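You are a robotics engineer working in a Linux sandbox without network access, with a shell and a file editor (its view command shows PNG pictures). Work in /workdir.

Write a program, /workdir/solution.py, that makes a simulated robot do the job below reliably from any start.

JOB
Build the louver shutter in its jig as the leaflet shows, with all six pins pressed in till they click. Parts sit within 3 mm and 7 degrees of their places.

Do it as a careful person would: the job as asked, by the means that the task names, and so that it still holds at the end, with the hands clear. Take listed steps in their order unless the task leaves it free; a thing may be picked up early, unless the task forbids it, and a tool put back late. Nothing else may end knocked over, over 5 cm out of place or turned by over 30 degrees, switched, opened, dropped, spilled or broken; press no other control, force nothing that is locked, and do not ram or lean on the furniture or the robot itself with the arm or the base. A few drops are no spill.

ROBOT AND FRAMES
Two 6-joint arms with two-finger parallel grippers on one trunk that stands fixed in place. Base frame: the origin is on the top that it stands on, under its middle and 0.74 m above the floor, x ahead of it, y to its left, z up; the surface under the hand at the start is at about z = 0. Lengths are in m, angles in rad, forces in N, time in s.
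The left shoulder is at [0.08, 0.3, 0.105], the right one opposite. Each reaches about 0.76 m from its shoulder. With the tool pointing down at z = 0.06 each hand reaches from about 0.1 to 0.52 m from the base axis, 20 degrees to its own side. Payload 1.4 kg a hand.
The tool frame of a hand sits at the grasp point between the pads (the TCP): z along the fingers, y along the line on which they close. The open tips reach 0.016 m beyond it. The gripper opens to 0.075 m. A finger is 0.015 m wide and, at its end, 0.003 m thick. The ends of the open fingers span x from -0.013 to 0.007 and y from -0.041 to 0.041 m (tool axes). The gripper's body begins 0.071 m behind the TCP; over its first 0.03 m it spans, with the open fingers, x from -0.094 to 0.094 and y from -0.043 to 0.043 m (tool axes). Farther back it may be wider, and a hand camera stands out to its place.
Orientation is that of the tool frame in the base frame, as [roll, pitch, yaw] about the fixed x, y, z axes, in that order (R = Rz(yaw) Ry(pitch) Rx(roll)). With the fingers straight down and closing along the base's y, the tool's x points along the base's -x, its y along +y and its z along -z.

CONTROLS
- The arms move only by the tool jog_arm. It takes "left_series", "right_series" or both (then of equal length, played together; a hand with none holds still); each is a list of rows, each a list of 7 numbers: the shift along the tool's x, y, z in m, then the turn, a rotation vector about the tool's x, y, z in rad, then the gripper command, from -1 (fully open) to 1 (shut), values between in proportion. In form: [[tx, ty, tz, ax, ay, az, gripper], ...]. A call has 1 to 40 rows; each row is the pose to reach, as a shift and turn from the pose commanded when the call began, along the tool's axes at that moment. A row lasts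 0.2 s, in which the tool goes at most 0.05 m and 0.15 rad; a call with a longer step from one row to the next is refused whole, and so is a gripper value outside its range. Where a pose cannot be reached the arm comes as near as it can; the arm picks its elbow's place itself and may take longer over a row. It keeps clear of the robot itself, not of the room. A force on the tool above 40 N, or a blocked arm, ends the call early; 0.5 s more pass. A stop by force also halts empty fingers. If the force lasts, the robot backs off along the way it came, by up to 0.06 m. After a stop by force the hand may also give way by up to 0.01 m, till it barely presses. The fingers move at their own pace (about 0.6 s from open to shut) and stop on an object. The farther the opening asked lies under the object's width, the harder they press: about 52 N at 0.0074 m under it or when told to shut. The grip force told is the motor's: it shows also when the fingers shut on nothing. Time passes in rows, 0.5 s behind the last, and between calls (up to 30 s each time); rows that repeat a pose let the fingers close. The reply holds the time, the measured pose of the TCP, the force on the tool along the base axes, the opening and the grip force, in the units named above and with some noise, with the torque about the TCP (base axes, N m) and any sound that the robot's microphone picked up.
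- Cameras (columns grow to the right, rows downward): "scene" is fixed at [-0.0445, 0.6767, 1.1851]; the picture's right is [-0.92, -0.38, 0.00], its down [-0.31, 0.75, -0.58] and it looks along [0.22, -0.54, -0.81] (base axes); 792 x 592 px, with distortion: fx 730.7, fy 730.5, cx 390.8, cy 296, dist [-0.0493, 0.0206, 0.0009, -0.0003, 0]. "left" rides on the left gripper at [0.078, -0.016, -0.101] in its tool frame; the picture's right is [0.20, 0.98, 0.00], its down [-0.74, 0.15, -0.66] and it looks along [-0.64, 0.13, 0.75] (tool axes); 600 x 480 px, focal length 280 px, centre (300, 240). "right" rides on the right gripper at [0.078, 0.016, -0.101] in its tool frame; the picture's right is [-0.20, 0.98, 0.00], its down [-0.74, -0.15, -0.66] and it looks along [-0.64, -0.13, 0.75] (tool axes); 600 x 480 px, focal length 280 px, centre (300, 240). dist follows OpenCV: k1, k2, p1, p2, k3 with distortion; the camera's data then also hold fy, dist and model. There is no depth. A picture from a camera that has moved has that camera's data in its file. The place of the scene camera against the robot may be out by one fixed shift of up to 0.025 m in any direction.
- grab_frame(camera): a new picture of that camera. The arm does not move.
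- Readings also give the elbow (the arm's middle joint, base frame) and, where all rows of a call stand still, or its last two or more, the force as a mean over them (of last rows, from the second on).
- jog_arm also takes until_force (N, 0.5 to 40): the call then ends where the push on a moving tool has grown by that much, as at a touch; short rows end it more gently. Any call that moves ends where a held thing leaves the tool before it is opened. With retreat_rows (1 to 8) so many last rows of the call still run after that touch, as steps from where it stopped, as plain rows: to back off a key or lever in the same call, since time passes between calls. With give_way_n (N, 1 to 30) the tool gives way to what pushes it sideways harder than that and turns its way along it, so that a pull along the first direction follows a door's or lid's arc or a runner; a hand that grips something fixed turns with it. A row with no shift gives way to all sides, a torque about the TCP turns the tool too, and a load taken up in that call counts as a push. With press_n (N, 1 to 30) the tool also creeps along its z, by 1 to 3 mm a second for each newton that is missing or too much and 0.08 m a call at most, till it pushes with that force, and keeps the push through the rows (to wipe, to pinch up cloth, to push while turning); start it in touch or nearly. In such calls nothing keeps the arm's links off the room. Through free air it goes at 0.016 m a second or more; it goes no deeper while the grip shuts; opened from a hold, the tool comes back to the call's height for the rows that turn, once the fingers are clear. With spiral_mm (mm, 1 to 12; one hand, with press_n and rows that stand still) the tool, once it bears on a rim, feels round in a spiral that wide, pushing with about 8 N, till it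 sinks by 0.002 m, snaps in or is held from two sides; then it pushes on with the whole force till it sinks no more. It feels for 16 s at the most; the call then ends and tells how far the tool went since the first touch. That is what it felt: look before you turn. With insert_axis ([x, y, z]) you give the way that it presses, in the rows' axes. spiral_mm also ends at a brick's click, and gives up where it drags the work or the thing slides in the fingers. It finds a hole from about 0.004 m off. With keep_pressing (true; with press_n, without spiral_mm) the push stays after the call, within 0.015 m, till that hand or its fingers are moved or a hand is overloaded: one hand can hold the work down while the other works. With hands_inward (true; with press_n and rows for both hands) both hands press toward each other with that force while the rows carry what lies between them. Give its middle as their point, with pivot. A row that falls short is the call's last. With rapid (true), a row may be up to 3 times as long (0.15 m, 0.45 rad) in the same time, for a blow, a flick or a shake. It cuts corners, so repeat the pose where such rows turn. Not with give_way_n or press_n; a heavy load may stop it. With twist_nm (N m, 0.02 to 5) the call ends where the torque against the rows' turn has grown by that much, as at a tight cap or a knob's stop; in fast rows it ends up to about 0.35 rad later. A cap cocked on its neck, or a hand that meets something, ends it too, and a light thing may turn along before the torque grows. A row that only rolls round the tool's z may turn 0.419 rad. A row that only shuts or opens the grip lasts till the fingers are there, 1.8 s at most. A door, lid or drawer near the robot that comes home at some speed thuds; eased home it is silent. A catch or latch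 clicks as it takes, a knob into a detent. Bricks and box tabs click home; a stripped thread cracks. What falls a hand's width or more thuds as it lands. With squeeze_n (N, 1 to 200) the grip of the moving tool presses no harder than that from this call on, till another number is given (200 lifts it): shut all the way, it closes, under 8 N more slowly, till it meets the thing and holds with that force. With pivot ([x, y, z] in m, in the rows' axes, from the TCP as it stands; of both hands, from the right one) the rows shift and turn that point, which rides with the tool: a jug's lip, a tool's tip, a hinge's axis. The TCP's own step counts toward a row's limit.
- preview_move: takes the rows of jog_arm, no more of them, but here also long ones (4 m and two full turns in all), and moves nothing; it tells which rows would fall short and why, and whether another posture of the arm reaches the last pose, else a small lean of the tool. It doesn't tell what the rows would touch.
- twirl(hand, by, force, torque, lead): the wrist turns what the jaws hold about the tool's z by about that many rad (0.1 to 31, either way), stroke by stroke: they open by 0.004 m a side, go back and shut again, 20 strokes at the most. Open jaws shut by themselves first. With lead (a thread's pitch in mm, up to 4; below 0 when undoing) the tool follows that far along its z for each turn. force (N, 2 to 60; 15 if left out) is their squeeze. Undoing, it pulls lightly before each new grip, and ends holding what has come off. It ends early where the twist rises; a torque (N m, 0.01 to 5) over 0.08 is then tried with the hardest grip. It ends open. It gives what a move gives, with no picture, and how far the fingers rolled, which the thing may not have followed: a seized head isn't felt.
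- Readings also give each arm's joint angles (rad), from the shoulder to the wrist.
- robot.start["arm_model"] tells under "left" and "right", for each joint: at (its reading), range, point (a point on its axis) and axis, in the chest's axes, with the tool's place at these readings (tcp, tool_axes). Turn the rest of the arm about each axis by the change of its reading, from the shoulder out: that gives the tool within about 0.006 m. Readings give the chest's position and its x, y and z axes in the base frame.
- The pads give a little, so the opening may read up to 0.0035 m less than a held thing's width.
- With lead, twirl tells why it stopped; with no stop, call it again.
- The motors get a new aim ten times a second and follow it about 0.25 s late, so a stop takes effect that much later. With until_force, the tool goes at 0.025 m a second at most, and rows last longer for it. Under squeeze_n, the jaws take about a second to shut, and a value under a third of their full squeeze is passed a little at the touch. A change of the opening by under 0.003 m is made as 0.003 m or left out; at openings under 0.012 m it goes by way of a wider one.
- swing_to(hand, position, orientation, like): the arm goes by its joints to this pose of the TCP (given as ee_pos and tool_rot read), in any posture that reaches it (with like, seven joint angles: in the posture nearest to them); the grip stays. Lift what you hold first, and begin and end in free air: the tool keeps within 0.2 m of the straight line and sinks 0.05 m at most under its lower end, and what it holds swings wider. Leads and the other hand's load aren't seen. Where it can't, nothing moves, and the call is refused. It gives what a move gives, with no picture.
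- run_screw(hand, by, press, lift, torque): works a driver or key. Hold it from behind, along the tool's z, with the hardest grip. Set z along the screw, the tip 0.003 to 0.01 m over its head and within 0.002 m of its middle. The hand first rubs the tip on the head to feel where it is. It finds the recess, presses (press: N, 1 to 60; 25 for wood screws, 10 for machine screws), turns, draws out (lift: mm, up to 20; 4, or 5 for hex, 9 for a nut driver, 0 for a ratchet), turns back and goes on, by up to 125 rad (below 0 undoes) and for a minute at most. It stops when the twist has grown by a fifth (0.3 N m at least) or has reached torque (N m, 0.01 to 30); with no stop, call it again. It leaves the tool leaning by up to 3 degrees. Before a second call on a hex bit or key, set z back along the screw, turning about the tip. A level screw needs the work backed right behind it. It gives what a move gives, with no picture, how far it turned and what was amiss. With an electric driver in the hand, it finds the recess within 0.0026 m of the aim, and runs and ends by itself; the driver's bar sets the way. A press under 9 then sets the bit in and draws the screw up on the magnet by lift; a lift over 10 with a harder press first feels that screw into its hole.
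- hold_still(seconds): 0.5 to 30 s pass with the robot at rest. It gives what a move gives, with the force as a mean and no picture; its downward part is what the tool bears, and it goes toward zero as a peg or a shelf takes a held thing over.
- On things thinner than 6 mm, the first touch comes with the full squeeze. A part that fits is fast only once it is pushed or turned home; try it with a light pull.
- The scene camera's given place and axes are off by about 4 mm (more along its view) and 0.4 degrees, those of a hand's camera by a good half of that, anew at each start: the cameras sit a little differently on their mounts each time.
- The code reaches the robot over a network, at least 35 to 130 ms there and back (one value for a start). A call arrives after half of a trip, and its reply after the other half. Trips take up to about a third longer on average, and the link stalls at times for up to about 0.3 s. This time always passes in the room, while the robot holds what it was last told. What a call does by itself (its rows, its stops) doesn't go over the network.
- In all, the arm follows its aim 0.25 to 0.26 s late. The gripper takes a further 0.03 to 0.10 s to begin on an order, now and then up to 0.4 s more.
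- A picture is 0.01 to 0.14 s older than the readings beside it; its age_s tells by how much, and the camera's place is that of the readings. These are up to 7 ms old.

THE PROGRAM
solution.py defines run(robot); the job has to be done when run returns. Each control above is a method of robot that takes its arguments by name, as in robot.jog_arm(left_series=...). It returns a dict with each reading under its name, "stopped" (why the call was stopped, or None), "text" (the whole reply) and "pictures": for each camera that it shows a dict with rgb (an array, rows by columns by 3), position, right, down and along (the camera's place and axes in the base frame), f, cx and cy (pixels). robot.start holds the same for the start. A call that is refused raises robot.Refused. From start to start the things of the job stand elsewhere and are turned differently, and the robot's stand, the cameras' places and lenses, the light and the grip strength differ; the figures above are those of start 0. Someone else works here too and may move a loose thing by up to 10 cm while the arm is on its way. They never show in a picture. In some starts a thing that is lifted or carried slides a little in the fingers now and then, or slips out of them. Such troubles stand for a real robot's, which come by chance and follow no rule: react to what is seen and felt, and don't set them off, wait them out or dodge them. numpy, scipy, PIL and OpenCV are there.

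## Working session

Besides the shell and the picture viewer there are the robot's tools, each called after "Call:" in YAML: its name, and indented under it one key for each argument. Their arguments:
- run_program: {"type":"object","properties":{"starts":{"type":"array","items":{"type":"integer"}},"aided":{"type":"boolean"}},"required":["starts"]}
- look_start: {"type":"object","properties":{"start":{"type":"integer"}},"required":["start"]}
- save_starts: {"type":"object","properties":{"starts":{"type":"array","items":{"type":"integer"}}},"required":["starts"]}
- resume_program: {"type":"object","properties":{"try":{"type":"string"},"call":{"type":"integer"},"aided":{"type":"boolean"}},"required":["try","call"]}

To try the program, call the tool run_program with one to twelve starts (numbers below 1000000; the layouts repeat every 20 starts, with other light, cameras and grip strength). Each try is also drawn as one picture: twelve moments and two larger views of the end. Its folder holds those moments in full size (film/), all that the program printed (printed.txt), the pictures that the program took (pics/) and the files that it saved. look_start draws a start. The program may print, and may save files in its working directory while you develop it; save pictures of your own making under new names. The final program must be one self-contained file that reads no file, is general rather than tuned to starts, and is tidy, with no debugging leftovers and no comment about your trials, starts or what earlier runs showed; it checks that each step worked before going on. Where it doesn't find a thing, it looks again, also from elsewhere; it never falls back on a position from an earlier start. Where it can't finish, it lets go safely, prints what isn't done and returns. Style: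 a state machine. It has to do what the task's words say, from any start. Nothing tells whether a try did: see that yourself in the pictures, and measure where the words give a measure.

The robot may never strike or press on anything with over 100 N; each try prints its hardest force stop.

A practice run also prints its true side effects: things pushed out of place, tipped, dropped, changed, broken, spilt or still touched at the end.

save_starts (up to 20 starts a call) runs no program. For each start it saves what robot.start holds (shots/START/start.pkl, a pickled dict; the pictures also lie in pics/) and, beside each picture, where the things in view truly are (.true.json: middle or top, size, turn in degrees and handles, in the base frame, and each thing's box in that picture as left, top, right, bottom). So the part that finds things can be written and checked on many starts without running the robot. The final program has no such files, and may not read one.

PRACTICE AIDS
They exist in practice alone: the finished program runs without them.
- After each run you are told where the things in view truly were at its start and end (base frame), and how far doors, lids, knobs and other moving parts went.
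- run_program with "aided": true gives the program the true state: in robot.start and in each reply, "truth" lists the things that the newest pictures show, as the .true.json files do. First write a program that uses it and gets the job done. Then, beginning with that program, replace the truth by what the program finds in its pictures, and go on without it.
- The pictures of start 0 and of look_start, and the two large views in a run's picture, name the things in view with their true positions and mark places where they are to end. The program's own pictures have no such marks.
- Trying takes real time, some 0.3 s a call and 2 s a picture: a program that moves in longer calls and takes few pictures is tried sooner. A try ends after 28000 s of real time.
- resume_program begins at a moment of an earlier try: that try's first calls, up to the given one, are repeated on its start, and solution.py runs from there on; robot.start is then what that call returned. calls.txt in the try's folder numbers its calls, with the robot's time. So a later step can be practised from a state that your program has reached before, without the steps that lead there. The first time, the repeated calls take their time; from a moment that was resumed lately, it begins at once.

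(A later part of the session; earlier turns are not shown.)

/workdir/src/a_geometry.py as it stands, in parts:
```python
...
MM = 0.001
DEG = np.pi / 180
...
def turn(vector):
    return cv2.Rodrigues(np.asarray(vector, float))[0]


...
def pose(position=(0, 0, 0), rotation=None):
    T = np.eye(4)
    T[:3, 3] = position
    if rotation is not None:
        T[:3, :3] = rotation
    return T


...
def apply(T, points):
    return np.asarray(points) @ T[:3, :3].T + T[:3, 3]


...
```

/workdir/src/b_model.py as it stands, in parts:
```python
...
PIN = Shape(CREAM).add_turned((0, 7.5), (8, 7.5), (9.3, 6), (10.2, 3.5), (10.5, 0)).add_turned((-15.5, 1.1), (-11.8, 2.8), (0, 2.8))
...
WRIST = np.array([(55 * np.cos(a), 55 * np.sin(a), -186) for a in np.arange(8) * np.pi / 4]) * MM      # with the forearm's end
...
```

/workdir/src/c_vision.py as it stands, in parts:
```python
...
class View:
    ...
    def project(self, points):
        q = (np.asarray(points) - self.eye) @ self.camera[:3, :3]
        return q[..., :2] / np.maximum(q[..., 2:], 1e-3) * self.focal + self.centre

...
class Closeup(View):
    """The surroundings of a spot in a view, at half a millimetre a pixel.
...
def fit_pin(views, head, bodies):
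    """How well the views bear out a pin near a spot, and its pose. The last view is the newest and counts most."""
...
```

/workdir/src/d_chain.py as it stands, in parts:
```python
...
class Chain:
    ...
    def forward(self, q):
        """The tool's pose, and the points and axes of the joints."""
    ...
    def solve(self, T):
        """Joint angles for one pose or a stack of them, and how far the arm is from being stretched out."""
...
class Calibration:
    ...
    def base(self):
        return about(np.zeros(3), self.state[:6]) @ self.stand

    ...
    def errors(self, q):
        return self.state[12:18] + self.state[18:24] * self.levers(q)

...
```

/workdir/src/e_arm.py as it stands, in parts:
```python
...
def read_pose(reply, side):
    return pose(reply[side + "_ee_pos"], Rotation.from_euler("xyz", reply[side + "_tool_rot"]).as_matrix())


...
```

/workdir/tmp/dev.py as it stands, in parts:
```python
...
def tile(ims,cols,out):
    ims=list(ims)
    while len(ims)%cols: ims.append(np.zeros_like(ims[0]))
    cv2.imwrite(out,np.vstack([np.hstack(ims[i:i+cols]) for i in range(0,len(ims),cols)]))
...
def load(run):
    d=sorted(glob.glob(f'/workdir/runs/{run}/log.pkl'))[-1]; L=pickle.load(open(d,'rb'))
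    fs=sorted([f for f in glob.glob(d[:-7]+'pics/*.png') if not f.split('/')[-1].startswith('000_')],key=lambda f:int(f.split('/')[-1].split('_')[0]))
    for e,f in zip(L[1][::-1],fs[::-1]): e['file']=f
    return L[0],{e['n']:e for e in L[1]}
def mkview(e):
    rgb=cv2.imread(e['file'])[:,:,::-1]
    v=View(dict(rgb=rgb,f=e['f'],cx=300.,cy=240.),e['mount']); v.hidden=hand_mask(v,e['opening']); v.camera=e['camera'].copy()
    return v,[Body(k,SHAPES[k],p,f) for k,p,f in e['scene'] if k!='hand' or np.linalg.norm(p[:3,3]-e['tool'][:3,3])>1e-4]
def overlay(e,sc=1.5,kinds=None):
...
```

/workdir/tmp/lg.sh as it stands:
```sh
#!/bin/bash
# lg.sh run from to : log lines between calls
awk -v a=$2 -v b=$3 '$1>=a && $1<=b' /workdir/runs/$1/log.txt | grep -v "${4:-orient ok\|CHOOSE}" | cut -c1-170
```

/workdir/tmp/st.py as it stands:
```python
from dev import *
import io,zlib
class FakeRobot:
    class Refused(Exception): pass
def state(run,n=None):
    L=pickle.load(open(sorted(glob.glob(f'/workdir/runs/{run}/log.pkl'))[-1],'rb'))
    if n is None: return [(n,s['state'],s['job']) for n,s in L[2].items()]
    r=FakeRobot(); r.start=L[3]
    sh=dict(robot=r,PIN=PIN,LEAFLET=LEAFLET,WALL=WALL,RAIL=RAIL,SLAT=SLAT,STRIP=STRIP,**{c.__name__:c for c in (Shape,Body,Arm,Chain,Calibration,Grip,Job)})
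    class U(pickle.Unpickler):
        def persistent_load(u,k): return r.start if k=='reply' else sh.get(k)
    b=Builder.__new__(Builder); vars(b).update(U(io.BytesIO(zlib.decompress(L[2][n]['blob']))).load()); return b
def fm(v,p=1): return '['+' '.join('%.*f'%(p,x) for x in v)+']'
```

View /workdir/tmp/a.png

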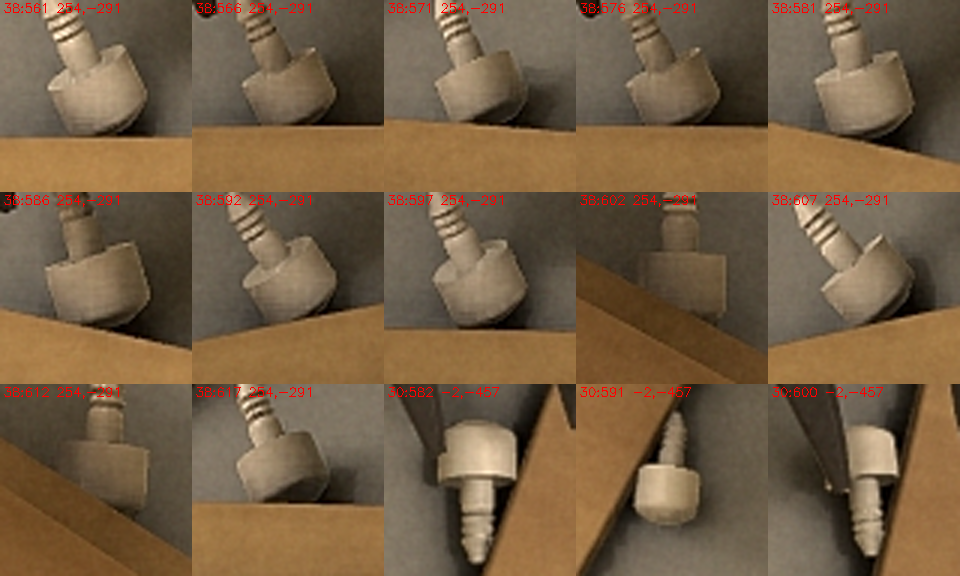

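```bash
cd /workdir/tmp; ls ../runs/023_start30 ../runs/023_start30/film; cat ../src/d_chain.py; python3 - <<'E'
import pickle,numpy as np
L=pickle.load(open('/workdir/runs/023_start30/log.pkl','rb'))
for e in L[0]:
    if e[0]=='call' and 596<=e[1]<=607: r=e[4]; print(e[1],r['right_ee_pos'],r['right_tool_rot'],r['right_elbow'],r['right_joint angles'])
E
```

```text
../runs/023_start30:
calls.txt
film
film.png
log.pkl
log.txt
pics
printed.txt
solution.py

../runs/023_start30/film:
00_0s.png
01_39s.png
02_110s.png
03_169s.png
04_249s.png
05_359s.png
06_568s.png
07_792s.png
08_984s.png
09_1151s.png
10_1427s.png
11_1621s.png


# ---------------------------------------------------------------- kinematics

def turned(axis, angles, vectors):
    return (turns(axis, angles) @ np.asarray(vectors)[..., None])[..., 0]


def angle_about(axis, u, v):
    return np.arctan2(np.cross(u, v) @ axis, np.sum(u * v, -1) - (u @ axis) * (v @ axis))


class Chain:
    """An arm of a yaw joint, three parallel pitch joints, a wrist yaw and a roll, in the base frame."""

    # Distances that the camera, the middle of the hand and the wrist have to keep.
    FROM_UPPER_ARM, FROM_MAST = np.array([0.068, 0.12, 0.068]), np.array([0.065, 0.11, 0.075])

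    def __init__(self, model, chest, camera):
        self.balls = np.array([camera + (0.005, 0, -0.014), (-0.015, 0, -0.057), (0, 0, -0.18)])
        joints = [k for k, (low, high) in enumerate(model["range"]) if high > low]
        self.home, self.limits = np.array(model["at"])[joints], np.array(model["range"])[joints]
        self.points = apply(chest, np.array(model["point"])[joints])
        self.axes = unit(np.array(model["axis"])[joints] @ chest[:3, :3].T)
        self.tool = chest @ pose(model["tcp"], Rotation.from_matrix(np.transpose(model["tool_axes"])).as_matrix())
        self.upper = self.points[2] - self.points[1]
        self.wrist = self.points[5] + self.axes[5] * ((self.points[4] - self.points[5]) @ self.axes[5])

    def forward(self, q):
        """The tool's pose, and the points and axes of the joints."""
        T, points, axes = np.eye(4), [], []
        for point, axis, angle in zip(self.points, self.axes, q - self.home):
            points.append(apply(T, point))
            axes.append(T[:3, :3] @ axis)
            T = T @ about(point, np.r_[0, 0, 0, angle * axis])
        return T @ self.tool, np.array(points), np.array(axes)

    def solve(self, T):
        """Joint angles for one pose or a stack of them, and how far the arm is from being stretched out."""
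        p, a, n = self.points, self.axes, self.axes[1]
        G = T @ inverse(self.tool)
        wrist = G[..., :3, :3] @ self.wrist + G[..., :3, 3] - p[0]
        yaw = angle_about(a[0], self.wrist - p[0], wrist)
        wrist, R = turned(a[0], -yaw, wrist) + p[0], turns(a[0], -yaw) @ G[..., :3, :3]
        pitch = angle_about(n, np.cross(n, a[5]), np.cross(n, R @ a[5]))
        span = wrist + turned(n, pitch, p[3] - self.wrist) - p[1]
        upper, fore = self.upper, p[3] - p[2]
        cosine = (np.sum(span ** 2, -1) - upper @ upper - fore @ fore) / (2 * np.linalg.norm(upper) * np.linalg.norm(fore))
        elbow = np.arccos(np.clip(cosine, -1, 1)) - angle_about(n, upper, fore)
        shoulder = angle_about(n, upper + turned(n, elbow, fore), span)
        R = turns(n, -pitch) @ R
        swivel = angle_about(a[4], a[5], R @ a[5])
        roll = angle_about(a[5], a[4], turned(a[4], -swivel, R @ a[4]))
        q = self.home + np.stack([yaw, shoulder, elbow, pitch - shoulder - elbow, swivel, roll], -1)
        middle = self.limits.mean(1)
        q = (q - middle + np.pi) % (2 * np.pi) - np.pi + middle
        return q, 4 * (0.985 - np.abs(cosine))

    def margin(self, q):
        """How far the joints are from their limits and, a centimetre counting as 0.1, the hand from the robot's body."""
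        balls, room = apply(self.tool, self.balls), []
        for k in range(5, -1, -1):
            balls = turned(self.axes[k], (q - self.home)[..., k, None], balls - self.points[k]) + self.points[k]
            if k == 2:
                along = np.clip((balls - self.points[1]) @ self.upper / (self.upper @ self.upper), 0, 1)
                room.append(np.linalg.norm(balls - self.points[1] - along[..., None] * self.upper, axis=-1) - self.FROM_UPPER_ARM)
        room.append(np.linalg.norm(balls[..., :2], axis=-1) - self.FROM_MAST)
        return np.concatenate([q - self.limits[:, 0], self.limits[:, 1] - q, 10 * room[0], 10 * room[1]], -1).min(-1)


class Calibration:
    """A Kalman filter for where an arm stands and how its tool truly lies against its readings.

    The state holds six values each for: the stand, the tool on its flange, the joints' offsets,
    their sag under the hand's weight, and their slack, which is new after every move."""

    SLACK = np.array([2.3, 0.6, 0.6, 0.8, 0.8, 0.8]) * 1e-3

    def __init__(self, chain, stand, q):
        self.chain, self.stand, self.q = chain, stand, q
        self.state, self.shunned = np.zeros(30), []
        deviation = np.r_[0.05, 0.05, 0.005, 0.009, 0.009, 0.04, np.repeat([0.0006, 0.002, 0.005, 0.05, 0.02, 0.06], 3), self.SLACK]
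        self.covariance = np.diag(deviation ** 2)

    def follow(self, q, strained=False):
        self.q = q
        self.state[24:] = self.covariance[24:] = self.covariance[:, 24:] = 0
        self.covariance[24:, 24:] = np.diag((self.SLACK + 0.008 * strained) ** 2)

    @property
    def base(self):
        return about(np.zeros(3), self.state[:6]) @ self.stand

    @property
    def flange(self):
        return about(np.zeros(3), self.state[6:12])

    def levers(self, q):
        tool, points, axes = self.chain.forward(q)
        return np.sum(axes * np.cross(apply(tool, (-0.04, 0, -0.11)) - points, -Z), 1)

    def errors(self, q):
        return self.state[12:18] + self.state[18:24] * self.levers(q)

    def tool_at(self, q):
        return self.base @ self.chain.forward(q + self.errors(q))[0] @ self.flange

    def tool(self):
        return self.tool_at(self.q + self.state[24:])

    def readings_for(self, T):
        """The joint readings at which the tool truly has pose T."""
        true = self.chain.solve(inverse(self.base) @ T @ inverse(self.flange))[0]
        return true - self.errors(true - self.state[12:18])

    def posture(self, T):
        """For a pose, or each of a stack: the joints' readings, roughly, and the margin with which it is reached."""
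        true, stretch = self.chain.solve(inverse(self.base) @ T @ inverse(self.flange))
        q = true - self.errors(self.q)
        from_wall = apply_each(T, WRIST)[..., 1].min(-1) - WALL.boxes[0, 1, 1] - 0.02
        return q, np.minimum(np.minimum(stretch, 10 * from_wall), self.chain.margin(q))

    def margin(self, T):
        return self.posture(T)[1]

    def ease(self, T):
        """Like the margin, but below zero near a limit, never over 0.35, and less for a twisted wrist."""
        q, margin = self.posture(T)
        for shunned in self.shunned:
            margin = np.minimum(margin, np.abs(q - shunned).max(-1) - 0.15)
        return np.minimum(margin - 0.05, 0.35) * (1 - 0.1 * np.abs(q[..., 5]))

    def slopes(self, pivot):
        tool, points, axes = self.chain.forward(self.q + self.errors(self.q))
        tool, points, axes = self.base @ tool, apply(self.base, points), axes @ self.base[:3, :3].T

        def turning(points, axes):
            return np.c_[np.cross(axes, pivot - points), axes].T

        def free(T):
            return np.c_[np.r_[T[:3, :3], np.zeros((3, 3))], turning(T[:3, 3], T[:3, :3].T)]

        joints = turning(points, axes)
        return np.c_[free(np.eye(4)), free(tool), joints, joints * self.levers(self.q), joints]

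    def doubt(self, pivot):
        slopes = self.slopes(pivot)
        return slopes @ self.covariance @ slopes.T

    def learn(self, mount, camera, information, play=0):
        """Takes in the pose of the hand's camera as a picture gave it."""
        noise = np.linalg.inv(information + np.linalg.inv(spread(50, 20))) + spread(0.12, 0.035) + play
        prior = self.state.copy()
        for _ in range(3):
            believed = self.tool() @ mount
            slopes = self.slopes(believed[:3, 3])
            gain = self.covariance @ slopes.T @ np.linalg.inv(slopes @ self.covariance @ slopes.T + noise)
            self.state = prior + gain @ (gap(believed, camera) + slopes @ (self.state - prior))
        self.covariance -= gain @ slopes @ self.covariance
        self.covariance = (self.covariance + self.covariance.T) / 2
596 [0.292, -0.4105, 0.1104] [-3.1, -0.197, -2.415] [0.1042, -0.3089, 0.3678] [-0.192, 0.094, 0.0, 1.833, 1.302, 1.752, -0.913]
597 [0.292, -0.4105, 0.1104] [-3.1, -0.197, -2.415] [0.1042, -0.3089, 0.3678] [-0.192, 0.094, 0.0, 1.833, 1.302, 1.752, -0.913]
598 [0.2699, -0.412, 0.0543] [-3.075, -0.277, 0.546] [0.0511, -0.2889, 0.367] [-0.871, -0.133, 0.0, 2.313, 0.988, 1.286, 1.71]
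599 [0.2721, -0.4164, 0.0494] [-3.026, -0.284, 0.402] [0.0521, -0.2912, 0.3668] [-0.885, -0.122, 0.0, 2.33, 0.967, 1.265, 1.833]
601 [0.2673, -0.4125, 0.0321] [-3.005, -0.297, 0.363] [0.0539, -0.293, 0.367] [-0.902, -0.112, 0.0, 2.403, 0.895, 1.248, 1.848]
602 [0.2673, -0.4124, 0.0322] [-3.004, -0.296, 0.363] [0.0539, -0.293, 0.367] [-0.902, -0.112, 0.0, 2.402, 0.895, 1.248, 1.848]
603 [0.2595, -0.4053, 0.0645] [-2.937, -0.276, 0.34] [0.0481, -0.2851, 0.366] [-0.909, -0.15, 0.0, 2.299, 1.108, 1.248, 1.845]
604 [0.2594, -0.4052, 0.0647] [-2.937, -0.276, 0.34] [0.0481, -0.2851, 0.366] [-0.909, -0.15, 0.0, 2.297, 1.108, 1.248, 1.845]
605 [0.2594, -0.4051, 0.0648] [-2.936, -0.276, 0.34] [0.0481, -0.2851, 0.366] [-0.909, -0.15, 0.0, 2.297, 1.11, 1.248, 1.845]
606 [0.2586, -0.4044, 0.0841] [-2.936, -0.276, 0.335] [0.0429, -0.278, 0.365] [-0.911, -0.18, 0.0, 2.241, 1.196, 1.248, 1.847]
607 [0.2586, -0.4044, 0.0844] [-2.937, -0.276, 0.335] [0.0429, -0.278, 0.365] [-0.911, -0.182, 0.0, 2.241, 1.196, 1.248, 1.847]
```

```bash
cd /workdir/tmp; export OMP_NUM_THREADS=1; rm -f a.png; cat > w1.py <<'E'
from dev import *
LOG,V=load('023_start30')
ims=[]
for n in (582,591,600,610,612,616):
    v,S=mkview(V[n]); im=overlay(V[n],1.0,['jig'])
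    for y,c in ((-0.6,(0,0,255)),(-0.55,(255,0,0)),(-0.65,(0,255,255))):
        P=np.c_[np.linspace(-0.4,0.4,81),np.full(81,y),np.zeros(81)]
        ok=(P-v.eye)@v.camera[:3,2]>0.02
        for p in v.project(P[ok]): cv2.circle(im,tuple(int(x) for x in (v.size-1-p)),1,c,-1)
    ims.append(im)
tile(ims,3,'a.png')
E
python3 w1.py
```

```text
(no output)
```

View /workdir/tmp/a.png

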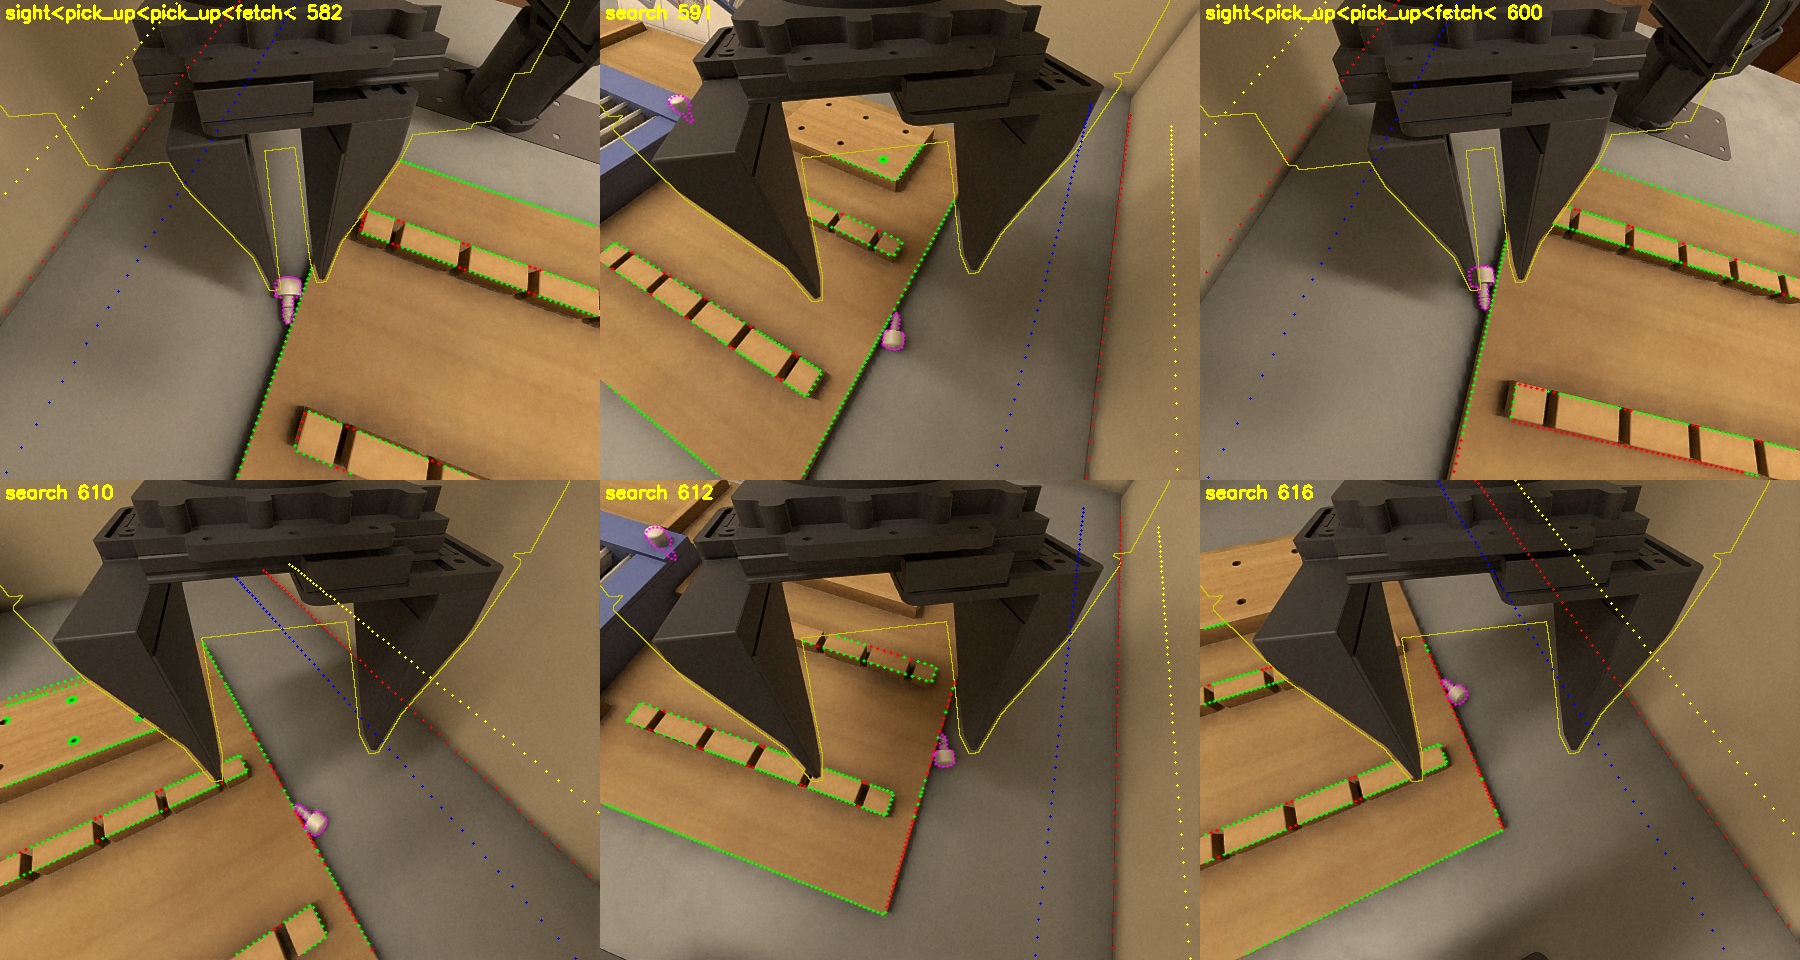

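```bash
cd /workdir/tmp; export OMP_NUM_THREADS=1; grep -l "leant on" ../runs/0{1[5-9],2*}_*/log.txt; cat > w2.py <<'E'
from st import *
for run in sys.argv[1:]:
    L=pickle.load(open(f'/workdir/runs/{run}/log.pkl','rb'))
    b=state(run,max(L[2])); 
    for e in L[0]:
        if e[0]!='call': continue
        r=e[4]
        for arm in b.arms:
            T=read_pose(r,arm.side); q=arm.chain.solve(T)[0]; m=arm.model
            tool,P,A=arm.chain.forward(q+m.errors(q)); P=apply(m.base,P); tool=m.base@tool
            lean=[l for l in r['text'].split('\n') if 'leant' in l and arm.side in l]
            w=apply(tool,WRIST)[:,1].min()
            if lean or (w<-0.54 and e[3].get(arm.side+'_series')): print(run,e[1],arm.side[0],fm(P[2]/MM,0),fm(P[3]/MM,0),fm(P[4]/MM,0),fm(P[5]/MM,0),fm(tool[:3,3]/MM,0),'ring %.0f'%(w/MM),fm(q,2),lean and lean[0][10:])
E
python3 w2.py 023_start30; python3 - <<'E'
import pickle,numpy as np
L=pickle.load(open('/workdir/runs/023_start30/log.pkl','rb'))
m=L[3]['arm_model']['right']
for k in m: print(k,np.round(m[k],3).tolist())
E
```

```text
../runs/022_start5/log.txt
../runs/023_start30/log.txt
023_start30 581 r [-241 -324 361] [-100 -508 263] [-74 -541 190] [-87 -503 156] [-13 -459 48] ring -544 [-0.90 -0.20 2.41 0.87 1.29 1.68] []
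023_start30 584 r [-241 -323 361] [-101 -508 263] [-74 -541 190] [-88 -504 156] [-13 -460 48] ring -545 [-0.90 -0.20 2.41 0.87 1.29 1.68] []
023_start30 585 r [-248 -315 359] [-101 -505 280] [-74 -538 208] [-87 -501 173] [-13 -457 66] ring -542 [-0.89 -0.24 2.37 0.95 1.29 1.68] []
023_start30 587 r [-248 -316 359] [-101 -505 281] [-74 -538 209] [-88 -501 174] [-13 -457 66] ring -542 [-0.89 -0.24 2.37 0.95 1.29 1.68] []
023_start30 598 r [-232 -337 364] [-82 -519 274] [-59 -547 198] [-75 -508 167] [-6 -456 59] ring -553 [-0.87 -0.13 2.31 0.99 1.29 1.71] forearm leant on something, up to 18 N
023_start30 599 r [-230 -339 365] [-85 -522 268] [-62 -549 192] [-77 -509 161] [-4 -460 54] ring -559 [-0.88 -0.12 2.33 0.97 1.27 1.83] forearm leant on something, up to 36 N
023_start30 601 r [-228 -342 365] [-91 -519 249] [-69 -546 173] [-84 -505 142] [-9 -456 37] ring -558 [-0.90 -0.11 2.40 0.89 1.25 1.85] forearm leant on something, up to 39 N
023_start30 603 r [-234 -333 364] [-90 -524 281] [-72 -547 202] [-87 -504 175] [-16 -450 70] ring -560 [-0.91 -0.15 2.30 1.11 1.25 1.85] forearm leant on something, up to 15 N
023_start30 604 r [-234 -333 364] [-90 -524 281] [-72 -547 202] [-87 -504 175] [-16 -450 70] ring -560 [-0.91 -0.15 2.30 1.11 1.25 1.84] forearm leant on something, up to 7 N
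023_start30 605 r [-234 -333 364] [-90 -524 281] [-72 -547 203] [-87 -504 175] [-16 -450 70] ring -560 [-0.91 -0.15 2.30 1.11 1.25 1.84] forearm leant on something, up to 7 N
023_start30 606 r [-238 -327 362] [-92 -523 300] [-73 -546 222] [-88 -503 195] [-17 -449 89] ring -560 [-0.91 -0.18 2.24 1.19 1.25 1.85] forearm leant on something, up to 7 N
023_start30 608 r [-239 -327 362] [-92 -522 301] [-73 -546 222] [-88 -503 195] [-17 -449 90] ring -559 [-0.91 -0.18 2.24 1.20 1.25 1.85] []
at [0.004, 0.434, 0.0, 1.27, 1.429, 1.563, 0.011]
range [[-2.583, 3.019], [-1.536, 2.059], [0.0, 0.0], [0.035, 3.054], [-1.536, 1.536], [0.035, 3.107], [-2.059, 2.059]]
point [[0.06, -0.3, -0.041], [0.08, -0.3, 0.0], [0.08, -0.3, 0.0], [0.191, -0.299, 0.24], [0.442, -0.298, 0.266], [0.482, -0.298, 0.193], [0.443, -0.298, 0.157]]
axis [[0.0, 0.0, 1.0], [-0.004, 1.0, 0.0], [0.0, 0.0, 0.0], [-0.004, 1.0, 0.0], [-0.004, 1.0, 0.0], [-1.0, -0.004, -0.008], [0.008, 0.008, -1.0]]Traceback (most recent call last):
  File "<stdin>", line 4, in <module>
    return _wrapfunc(a, 'round', decimals=decimals, out=out)
    return _wrapit(obj, method, *args, **kwds)
    result = getattr(arr, method)(*args, **kwds)
numpy._core._exceptions._UFuncOutputCastingError: Cannot cast ufunc 'multiply' output from dtype('float64') to dtype('bool') with casting rule 'same_kind'
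```

```bash
cd /workdir/tmp; export OMP_NUM_THREADS=1; rm -f a.png; cat d2.py | head -40; cat > w3.py <<'E'
from dev import *
LOG,V=load('023_start38')
ims=[]
head=np.array([254,-291,8])*MM
for n in (561,566,571,576,581,586,592,602):
    v,S=mkview(V[n]); around=[b for b in S if b.kind not in('hand','pin')]
    c=Closeup(v,head,around)
    a=cv2.resize(c.rgb[:,:,::-1].astype(np.uint8),None,fx=2,fy=2); b=cv2.resize(np.uint8(127+127*c.cream),None,fx=2,fy=2)
    s,p=fit_pin([v],head,around); print(n,s,p[:3,3]/MM,p[:3,2])
    for h in PIN.hulls: cv2.polylines(a,[cv2.convexHull(np.int32(2*c.project(apply(p,h))))],True,(255,0,255),1)
    ims.append(np.vstack([a,cv2.cvtColor(b,cv2.COLOR_GRAY2BGR)]))
tile(ims,4,'a.png')
E
python3 w3.py
```

```text
from dev import *
def desc(P): return '%s h%.0f r%.0f'%(np.round(apply(P,(0,0,5*MM))/MM).astype(int),np.degrees(np.arctan2(-P[1,2],-P[0,2])),np.degrees(np.arcsin(np.clip(-P[2,2],-1,1))))
class A: pass
for s in sys.argv[1:]:
    L,V=load(s if '_' in s else '022_start'+s); ns=[n for n,e in V.items() if e['tag'].startswith('search') and any(k=='pin' for k,_,_ in e['scene'])][:8]
    b=Builder.__new__(Builder); b.scene=[x for x in mkview(V[ns[0]])[1] if x.kind not in('pin','hand')]; a=A(); a.scene=b.scene; b.arms=[a]; b.views=[]; b.lost=[]; b.job=Job('pin',None,'')
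    t=time.time(); print('== start',s)
    for n in ns:
        b.count_pins(mkview(V[n])[0]); print(n,len(b.loose()),end='; ')
    print('%.1f s/view'%((time.time()-t)/len(ns)))
    for p in b.loose(): print('   ',desc(p.pose),'%.2f'%p.doubt)
561 0.5585990977287293 [ 255.924 -290.234   10.613] [-0.785 -0.453 -0.423]
566 0.35879121541976927 [ 256.924 -289.734   10.613] [-0.785 -0.453 -0.423]
571 0.5213209819793702 [ 254.5 -292.    11. ] [-0.  0. -1.]
576 0.38407747268676756 [ 255.424 -289.734   10.613] [-0.785 -0.453 -0.423]
581 0.46436262130737305 [ 255.83 -291.      8.  ] [-0.866 -0.5    0.   ]
586 0.3013423979282379 [ 253.794 -296.83     8.   ] [-0.259  0.966  0.   ]
592 0.5372121167182923 [ 256.424 -290.734   10.613] [-0.785 -0.453 -0.423]
602 0.45034621477127074 [ 255.725 -289.427   11.486] [-0.545 -0.315 -0.777]
```

View /workdir/tmp/a.png

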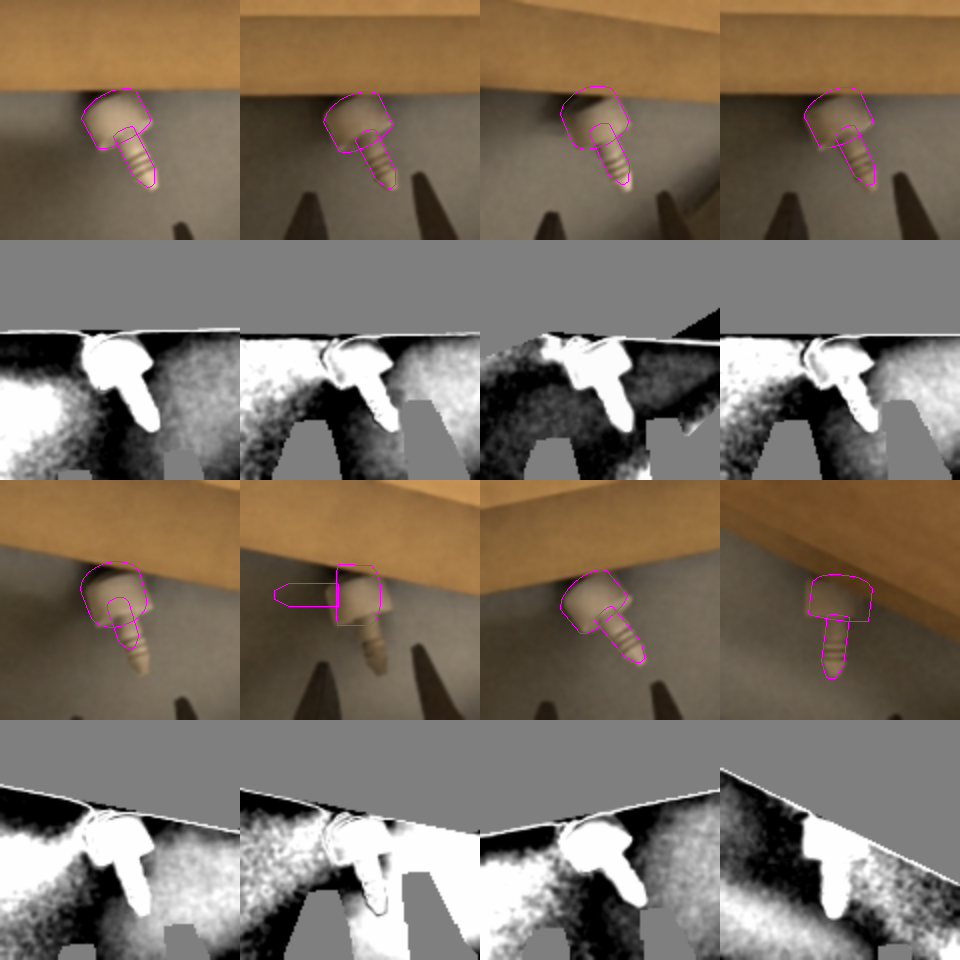

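```bash
cd /workdir/tmp; export OMP_NUM_THREADS=1; cp -r ../src src_ctx8; cat > mkbench.py <<'E'
from dev import *
out=[]
for d in sorted(glob.glob('/workdir/runs/02[23]_*')):
    run=d.split('/')[-1]
    try: L,V=load(run)
    except Exception as e: print(run,e); continue
    E=list(V.values()); pins=[]; sights=[]
    searches=[e for e in E if e['tag'].startswith('search') and any(k=='pin' for k,_,_ in e['scene'])]
    for e in E:
        P=[p for k,p,_ in e['scene'] if k=='pin']
        if not P: continue
        p=min(P,key=lambda p:np.linalg.norm(p[:3,3]-e['tool'][:3,3]))
        if np.linalg.norm(p[:3,3]-e['tool'][:3,3])>0.06: continue
        if e['tag'].startswith('sight'): sights.append((e,p))
        if e['tag'].startswith('pick_up') and sights:
            t=sights[-1][1]; pins.append((t,[s for s,q in sights if np.linalg.norm(q[:3,3]-t[:3,3])<0.02],e['n'])); sights=[(s,q) for s,q in sights if np.linalg.norm(q[:3,3]-t[:3,3])>=0.02]
    if run=='023_start38':
        R=turn(30*DEG*Z)@turn(-(90+51)*DEG*Y); pins.append((pose(np.array([257,-289.5,12])*MM,R),[s for s,q in sights if q[0,3]>0.24],9999))
    if run=='023_start30': pins.append((sights[-1][1],[s for s,q in sights],9999))
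    print(run,len(searches),[len(p[1]) for p in pins],[int(np.degrees(np.arcsin(-p[0][2,2]))) for p in pins])
    if searches: out.append((run,searches,pins))
pickle.dump(out,open('pinbench.pkl','wb'))
E
python3 mkbench.py; n=$(grep "CHOOSE.*pin 1" ../runs/023_start34/log.txt | head -1 | cut -d' ' -f1); ./lg.sh 023_start34 $n 2000 "orient ok\|CHOOSE\|miss\|ROUTE\|CHECK\|FIT\|snap\|strip at" | head -150
```

```text
022_start0 12 [2, 2, 2, 2, 2, 2] [-2, -4, 2, 0, -2, 5]
022_start1 52 [2, 2, 2, 3, 4, 3, 4] [0, -2, -2, 1, -1, -2, -3]
022_start11 0 [] []
022_start12 0 [] []
022_start14 0 [] []
022_start15 0 [] []
022_start2 0 [] []
022_start5 44 [2, 3, 2, 2, 2] [-1, 0, 0, 3, -1]
022_start6 40 [2, 2, 2, 3] [-2, -2, -2, 0]
022_start7 15 [2, 2, 2, 2, 2, 5, 3, 2] [-2, 0, 0, 1, -3, -1, 5, 1]
022_start8 0 [] []
022_start9 36 [2, 2, 2, 2, 2, 2, 2, 2, 4] [-4, -2, 1, 4, 2, -5, -2, -2, 1]
023_start20 3 [2, 2, 2, 2, 2, 2] [-1, 0, 0, 1, 0, 1]
023_start21 4 [2, 2, 2, 2, 2, 5] [-1, 0, 0, 0, 0, 87]
023_start23 4 [2, 2, 2, 2, 3, 2] [0, -1, 1, -1, 0, 0]
023_start24 4 [2, 3, 3, 2, 2, 6] [0, 0, 1, 0, 0, 0]
023_start25 0 [] []
023_start26 0 [] []
023_start27 3 [2, 2] [0, -1]
023_start28 6 [2, 2, 2, 2, 2, 2] [-1, -1, 0, 0, 0, -1]
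023_start30 9 [2, 2, 3, 2, 4, 2] [-1, 0, -1, -1, -1, 0]
023_start33 0 [] []
023_start34 6 [2, 4, 4, 2, 2, 4, 3] [0, 0, 89, 0, 0, 89, 0]
023_start38 6 [2, 2, 2, 2, 3, 13] [0, -1, 0, 0, 0, 51]
407   FOUND pin [150.7 -419.1 19.4] [35 -84 36] doubt 0.0
407   FOUND pin [105.1 -414.6 19.3] [-2 -89 -2] doubt 0.0
407   FOUND pin [-70.6 -463.4 11.4] [77 -132 21] doubt 0.6
407 SEARCH t=1030 cpu=58 pin 1 
409   FOUND pin [-69.8 -460.1 7.9] [69 -69 69] doubt 0.6
409 SEARCH t=1034 cpu=61 pin 1 
411   FOUND pin [221.8 -263.1 19.4] [-113 -26 -113] doubt 0.2
411   FOUND pin [264.2 -434.6 10.9] [1 -139 -1] doubt 0.3
411 SEARCH t=1041 cpu=63 pin 1 
413   FOUND pin [96.7 -340.4 19.6] [78 -64 77] doubt 0.0
413 FETCH t=1048 cpu=68 pin 1 
413   plan right shank -0.00 [96.7 -340.4 19.6] [-0.00 0.02 -1.00]
415       pin at [96.8 -340.5 19.5] [0.19 -0.98 0.00] [0.1 -0.1 -0.1 -1.2 -0.3 -0.2]
417       pin at [96.8 -340.6 19.6] [0.19 -0.98 0.00] [-0.0 -0.1 0.1 0.0 0.0 0.2]
421       pin held ok 55 1.00 44 / 54 0.98 51 [0.3 0.2 -1.5 0.0 1.5 0.0]
421 HAND_OVER t=1070 cpu=72 pin 1 
421   plan end 0.00 [40.2 -103.0 103.1] [0.20 -0.68 -0.71]
423       pin held ok 50 0.91 36 / 48 0.87 38 [-0.1 0.0 -0.3 -0.0 0.2 -0.0]
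425       pin at [38.4 -105.1 100.4] ok 40 1.00 38 / 40 1.00 38 [1.5 1.8 -0.3 0.1 0.0 -0.0]
427       pin at [37.9 -104.8 100.3] ok 43 0.96 36 / 43 0.96 36 [0.4 0.3 -0.3 0.0 -0.0 -0.0]
435       pin held ok 27 0.84 20 / 31 0.89 24 [-0.2 -0.2 0.9 0.0 -0.4 0.0]
437       pin held ok 29 0.91 23 / 29 0.91 23 [-0.0 -0.1 0.0 0.0 -0.0 0.0]
443 FETCH t=1127 cpu=73 pin 2 
443   plan right shank 0.22 [105.1 -414.6 19.3] [0.16 -0.01 -0.99]
446 RECOVER t=1133 cpu=74 pin 2 a pin is not where it was
449 SEARCH t=1137 cpu=74 pin 2 
451 SEARCH t=1140 cpu=78 pin 2 
453   FOUND pin [71.4 -374.1 19.4] [-66 -72 -65] doubt 0.4
453 FETCH t=1150 cpu=84 pin 2 
453   plan right shank -0.00 [264.6 -434.5 11.0] [0.75 0.02 -0.67]
455       pin at [264.2 -434.9 11.1] [-0.66 0.06 -0.75] [-0.4 -0.4 0.1 0.7 -0.5 -1.8]
458       pin at [266.2 -435.4 7.6] [-0.97 0.26 0.00] [2.0 -0.5 -3.4 4.4 48.7 -10.8]
459 RECOVER t=1171 cpu=86 pin 2 a straight move is out of reach
462 FETCH t=1175 cpu=87 pin 2 
462   plan right shank 0.45 [266.2 -435.4 7.6] [0.33 -0.09 -0.94]
464       pin at [266.4 -435.2 7.7] [-0.97 0.24 0.00] [0.2 0.1 0.1 0.0 0.1 1.3]
469       pin at [266.3 -435.3 8.1] [-0.96 0.26 -0.01] [-0.1 -0.1 0.4 -0.3 -0.8 -1.6]
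473       pin held ok 32 0.56 -3 / 36 0.64 4 [0.0 -0.1 -0.1 -0.0 0.4 0.0]
473 HAND_OVER t=1204 cpu=93 pin 2 
473   plan end 0.82 [10.7 -101.1 117.9] [0.62 -0.64 -0.46]
475       pin held FAILED 29 0.52 -6 / 30 0.53 -1 [-0.0 0.0 -0.0 -0.0 -0.0 0.0]
475       pin held FAILED 35 0.60 2 [0.0 0.0 0.0 -0.0 0.0 0.0]
477       pin at [10.8 -103.9 115.4] ok 31 0.63 5 / 30 0.61 5 [-1.1 -0.9 -0.8 -0.0 0.0 0.0]
482       pin at [10.8 -103.9 115.4] FAILED 20 0.37 -17 / 22 0.39 -17 [0.0 0.0 0.0 0.0 0.0 0.0]
488 HAND_OVER t=1242 cpu=95 pin 2 
488   plan shank 0.09 [-34.0 -3.6 130.0] [-0.33 0.82 -0.46]
490       pin held FAILED 19 0.33 -26 / 19 0.33 -21 [0.0 -0.0 0.0 -0.0 0.0 0.0]
490       pin held FAILED 24 0.41 -16 [0.0 -0.0 -0.0 0.0 0.0 -0.0]
492       pin at [-34.9 -5.5 129.3] FAILED 16 0.42 -4 / 21 0.53 -1 [0.0 0.0 0.0 0.0 0.0 0.0]
495       pin at [-34.9 -5.5 129.3] FAILED 22 0.48 -7 / 24 0.47 -7 [0.0 0.0 0.0 0.0 0.0 0.0]
496 RECOVER t=1264 cpu=95 pin 2 the right camera does not show the pin in the other hand
499 HAND_OVER t=1270 cpu=97 pin 2 
499   plan shank 0.09 [49.6 -100.3 102.2] [-0.09 0.67 -0.73]
502       pin held FAILED 24 0.43 -15 / 25 0.45 -14 [0.0 -0.0 0.0 0.0 -0.0 -0.0]
502       pin held FAILED 17 0.44 -8 [0.0 -0.0 0.0 0.0 0.0 -0.0]
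504       pin at [48.4 -99.2 100.6] FAILED 10 0.26 -17 / 36 0.67 9 [0.0 0.0 0.0 0.0 0.0 0.0]
507       pin at [48.4 -99.2 100.6] FAILED 14 0.45 -8 / 14 0.45 -4 [0.0 0.0 0.0 0.0 0.0 0.0]
508 RECOVER t=1295 cpu=97 pin 2 the right camera does not show the pin in the other hand
511 HAND_OVER t=1302 cpu=99 pin 2 
511   plan shank 0.17 [-31.2 4.4 134.3] [-0.37 0.77 -0.52]
514       pin held FAILED 21 0.47 -11 / 22 0.47 -9 [0.0 0.0 0.0 -0.0 -0.0 -0.0]
514       pin held FAILED 23 0.44 -11 [0.0 0.0 0.0 -0.0 0.0 -0.0]
516       pin at [-32.0 3.0 134.0] FAILED 24 0.59 3 / 24 0.59 3 [0.0 0.0 0.0 0.0 0.0 0.0]
518       pin at [-32.0 3.0 134.0] FAILED 21 0.45 -10 / 18 0.38 -10 [0.0 0.0 0.0 0.0 0.0 0.0]
519 RECOVER t=1324 cpu=99 pin 2 the right camera does not show the pin in the other hand
522 HAND_OVER t=1330 cpu=101 pin 2 
522   plan shank 0.09 [-45.4 -17.8 103.9] [-0.30 0.65 -0.70]
524       pin held FAILED 10 0.23 -25 / 13 0.31 -21 [0.0 0.0 0.0 -0.0 0.0 -0.0]
524       pin held FAILED 38 0.41 -28 [-0.0 -0.0 0.0 -0.0 0.0 0.0]
526       pin at [-45.2 -15.1 103.8] FAILED 17 0.41 -14 / 25 0.49 -10 [0.0 0.0 0.0 0.0 0.0 0.0]
528       pin at [-45.2 -15.1 103.8] FAILED 13 0.29 -21 / 17 0.45 -7 [0.0 0.0 0.0 0.0 0.0 0.0]
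529 RECOVER t=1345 cpu=101 pin 2 the right camera does not show the pin in the other hand
532 PUT_DOWN t=1351 cpu=101 pin 2 
537 RECOVER t=1366 cpu=102 pin 2 the part has to be taken anew
539 FETCH t=1368 cpu=102 pin 2 
539   plan right end 0.00 [-10.2 -240.1 28.1] [0.00 0.00 -1.00]
542       pin at [-16.4 -221.5 22.9] [0.45 0.33 -0.83] [-6.1 18.6 -5.1 -124.7 79.7 -16.2]
542 RECOVER t=1378 cpu=103 pin 2 the pin lies otherwise than planned for
544 FETCH t=1381 cpu=103 pin 2 
544   plan right shank 0.40 [-16.4 -221.5 22.9] [0.12 -0.22 -0.97]
546       pin at [-16.2 -221.7 22.3] [0.00 0.01 -1.00] [0.1 -0.2 -0.7 -41.9 -16.8 143.3]
546 RECOVER t=1383 cpu=104 pin 2 the pin lies otherwise than planned for
549 FETCH t=1388 cpu=104 pin 2 
549   plan right shank 0.20 [-16.2 -221.7 22.3] [0.00 0.01 -1.00]
551       pin at [-16.3 -221.6 22.3] [0.01 -0.01 -1.00] [-0.0 0.1 0.0 -1.4 -0.3 0.3]
553       pin at [-16.3 -221.6 22.4] [0.01 -0.01 -1.00] [-0.0 -0.0 0.1 0.1 0.0 0.3]
557       pin held ok 34 0.94 29 / 36 0.97 32 [0.2 -0.0 -0.4 0.0 0.1 0.0]
557 HAND_OVER t=1408 cpu=108 pin 2 
557   plan end 0.37 [34.4 16.5 151.6] [-0.11 -0.94 -0.33]
559       pin held ok 34 0.94 28 / 34 0.94 28 [0.0 0.1 0.1 -0.0 -0.0 0.0]
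561       pin at [35.0 15.9 151.7] ok 36 0.84 22 / 36 0.86 24 [1.3 1.7 -0.5 0.1 -0.1 -0.0]
566       pin at [35.5 16.5 151.6] ok 37 0.80 21 / 37 0.80 21 [-0.3 -0.4 -0.6 0.0 -0.1 -0.0]
574       pin held ok 37 0.95 33 / 38 0.95 33 [-1.0 -0.2 1.2 0.0 -1.2 -0.0]
577       pin held ok 29 0.72 16 / 33 0.87 20 [0.0 -0.0 0.0 0.0 -0.1 -0.0]
583 FETCH t=1481 cpu=109 pin 3 
583   plan right head 0.17 [222.2 -262.6 19.3] [0.31 0.15 -0.94]
586       pin at [221.7 -262.7 19.3] [0.90 0.44 0.00] [-0.6 -0.1 0.0 0.1 -0.1 -0.4]
591       pin at [222.3 -262.8 18.9] [0.88 0.48 0.00] [0.6 -0.1 -0.4 -0.1 0.1 2.5]
595       pin held FAILED 30 0.54 1 / 30 0.57 1 [-0.0 0.0 0.0 -0.0 0.0 -0.0]
595       pin held FAILED 26 0.59 8 [-0.0 0.0 0.0 0.0 0.0 0.0]
595 HAND_OVER t=1511 cpu=114 pin 3 
595   plan shank 0.40 [26.8 -4.7 103.1] [0.67 -0.27 -0.70]
597       pin held ok 33 0.56 6 / 51 0.73 24 [4.3 -0.0 -5.4 0.0 -2.8 0.0]
599       pin at [23.2 -9.1 107.4] ok 37 0.55 -3 / 60 0.88 50 [0.9 -1.7 -1.2 3.7 0.4 -3.3]
602       pin at [24.3 -7.5 106.8] ok 54 0.82 39 / 58 0.89 47 [1.7 -0.9 0.7 0.2 -0.1 -0.1]
608 HAND_OVER t=1548 cpu=115 pin 3 
608   plan end 0.09 [-17.5 85.6 126.2] [0.11 0.99 -0.06]
611       pin held ok 33 0.72 15 / 32 0.70 17 [0.0 -0.2 0.6 0.0 -0.4 -0.0]
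613       pin at [-17.4 85.2 124.2] ok 31 0.78 20 / 31 0.78 21 [-0.5 -0.8 -0.4 0.1 0.0 -0.0]
615       pin at [-17.3 85.0 124.3] ok 36 0.80 20 / 35 0.80 20 [-0.1 0.0 -0.1 0.0 -0.0 -0.0]
623       pin held ok 31 0.74 15 / 31 0.76 19 [0.6 -0.1 -0.6 0.1 -0.6 -0.0]
625       pin held ok 34 0.81 24 / 32 0.89 29 [0.1 0.1 0.2 0.0 -0.0 -0.0]
631 FETCH t=1613 cpu=116 pin 4 
631   plan right head 0.00 [-69.8 -460.1 7.9] [0.00 0.00 -1.00]
633       pin at [-69.9 -462.7 11.7] [-0.06 -0.55 -0.84] [-0.1 -2.6 3.9 56.9 2.9 -2.8]
633 RECOVER t=1620 cpu=118 pin 4 the pin lies otherwise than planned for
636 FETCH t=1624 cpu=118 pin 4 
636   plan right head 0.17 [150.6 -418.9 19.6] [0.23 0.23 -0.94]
638       pin at [150.7 -418.9 19.5] [-0.69 -0.73 -0.00] [0.1 0.1 -0.1 0.6 -0.7 1.5]
640       pin at [150.8 -419.0 19.4] [-0.68 -0.73 -0.01] [0.0 -0.2 -0.0 0.3 -0.2 0.3]
644       pin held ok 43 0.64 13 / 40 0.63 13 [-0.0 -0.2 0.4 -0.0 -0.2 0.0]
644 HAND_OVER t=1644 cpu=124 pin 4 
644   plan shank -0.00 [-102.4 -129.5 103.2] [-0.48 -0.60 -0.65]
647       pin held ok 64 0.97 53 / 62 0.97 55 [-0.2 0.0 -0.3 -0.0 0.1 0.0]
649       pin at [-103.2 -131.4 102.8] ok 31 0.76 13 / 30 0.75 15 [-0.8 -0.8 -0.2 -0.0 0.1 -0.2]
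652       pin at [-103.2 -131.0 102.4] ok 34 0.79 18 / 35 0.81 20 [0.2 0.5 0.0 0.0 0.1 0.0]
658 HAND_OVER t=1688 cpu=125 pin 4 
658   plan end 0.09 [29.2 -23.3 101.9] [0.42 0.62 -0.67]
660       pin held ok 34 0.63 6 / 39 0.71 12 [0.8 -0.2 -0.3 -0.0 1.3 -0.0]
662       pin at [26.7 -24.7 105.1] ok 40 1.00 40 / 40 1.00 39 [1.9 0.8 -0.0 -0.0 -0.0 0.0]
664       pin at [26.1 -25.1 105.2] ok 43 0.98 40 / 43 0.98 40 [0.3 -0.4 -0.6 -0.0 -0.0 0.0]
672       pin held ok 31 0.76 15 / 24 0.65 13 [-0.7 0.3 1.1 -0.0 -0.3 0.0]
674       pin held ok 38 0.86 28 / 37 0.86 27 [0.2 0.1 0.1 -0.0 -0.0 0.0]
681 FETCH t=1745 cpu=126 pin 5 
681   plan right shank 0.20 [-69.9 -462.7 11.7] [-0.06 -0.55 -0.84]
683       pin at [-70.0 -463.2 11.0] [-0.02 -0.04 -1.00] [-0.1 -0.5 -0.8 20.3 -30.0 -87.0]
683 RECOVER t=1752 cpu=127 pin 5 the pin lies otherwise than planned for
686 FETCH t=1756 cpu=127 pin 5 
686   plan right shank 0.20 [-70.0 -463.2 11.0] [-0.02 -0.04 -1.00]
688       pin at [-69.7 -462.4 11.2] [0.01 -0.01 -1.00] [0.3 0.8 0.2 1.6 -1.3 0.4]
690       pin at [-69.8 -462.5 11.5] [0.01 -0.00 -1.00] [-0.1 -0.1 0.3 0.4 0.0 -0.8]
694       pin held ok 38 0.97 32 / 38 0.95 33 [0.8 0.1 0.1 -0.0 -0.7 0.0]
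694 HAND_OVER t=1779 cpu=132 pin 5 
694   plan end 0.37 [-1.4 54.2 165.6] [0.03 -0.94 -0.34]
696       pin held ok 35 0.92 28 / 35 0.92 30 [-0.2 0.1 0.2 0.0 -0.2 -0.0]
698       pin at [0.6 54.4 165.5] ok 34 0.81 20 / 34 0.81 20 [0.9 1.6 -0.3 0.0 -0.1 -0.0]
703       pin at [0.9 55.5 165.2] ok 30 0.67 12 / 31 0.69 13 [-0.8 -0.2 -0.9 -0.0 -0.0 0.0]
711       pin held ok 38 0.86 29 / 37 0.93 32 [-0.6 -0.3 0.8 0.0 -1.2 -0.0]
715       pin held ok 37 0.80 26 / 38 0.81 27 [0.0 -0.0 -0.1 -0.0 -0.2 0.0]
721 FETCH t=1859 cpu=135 pin 6 
```

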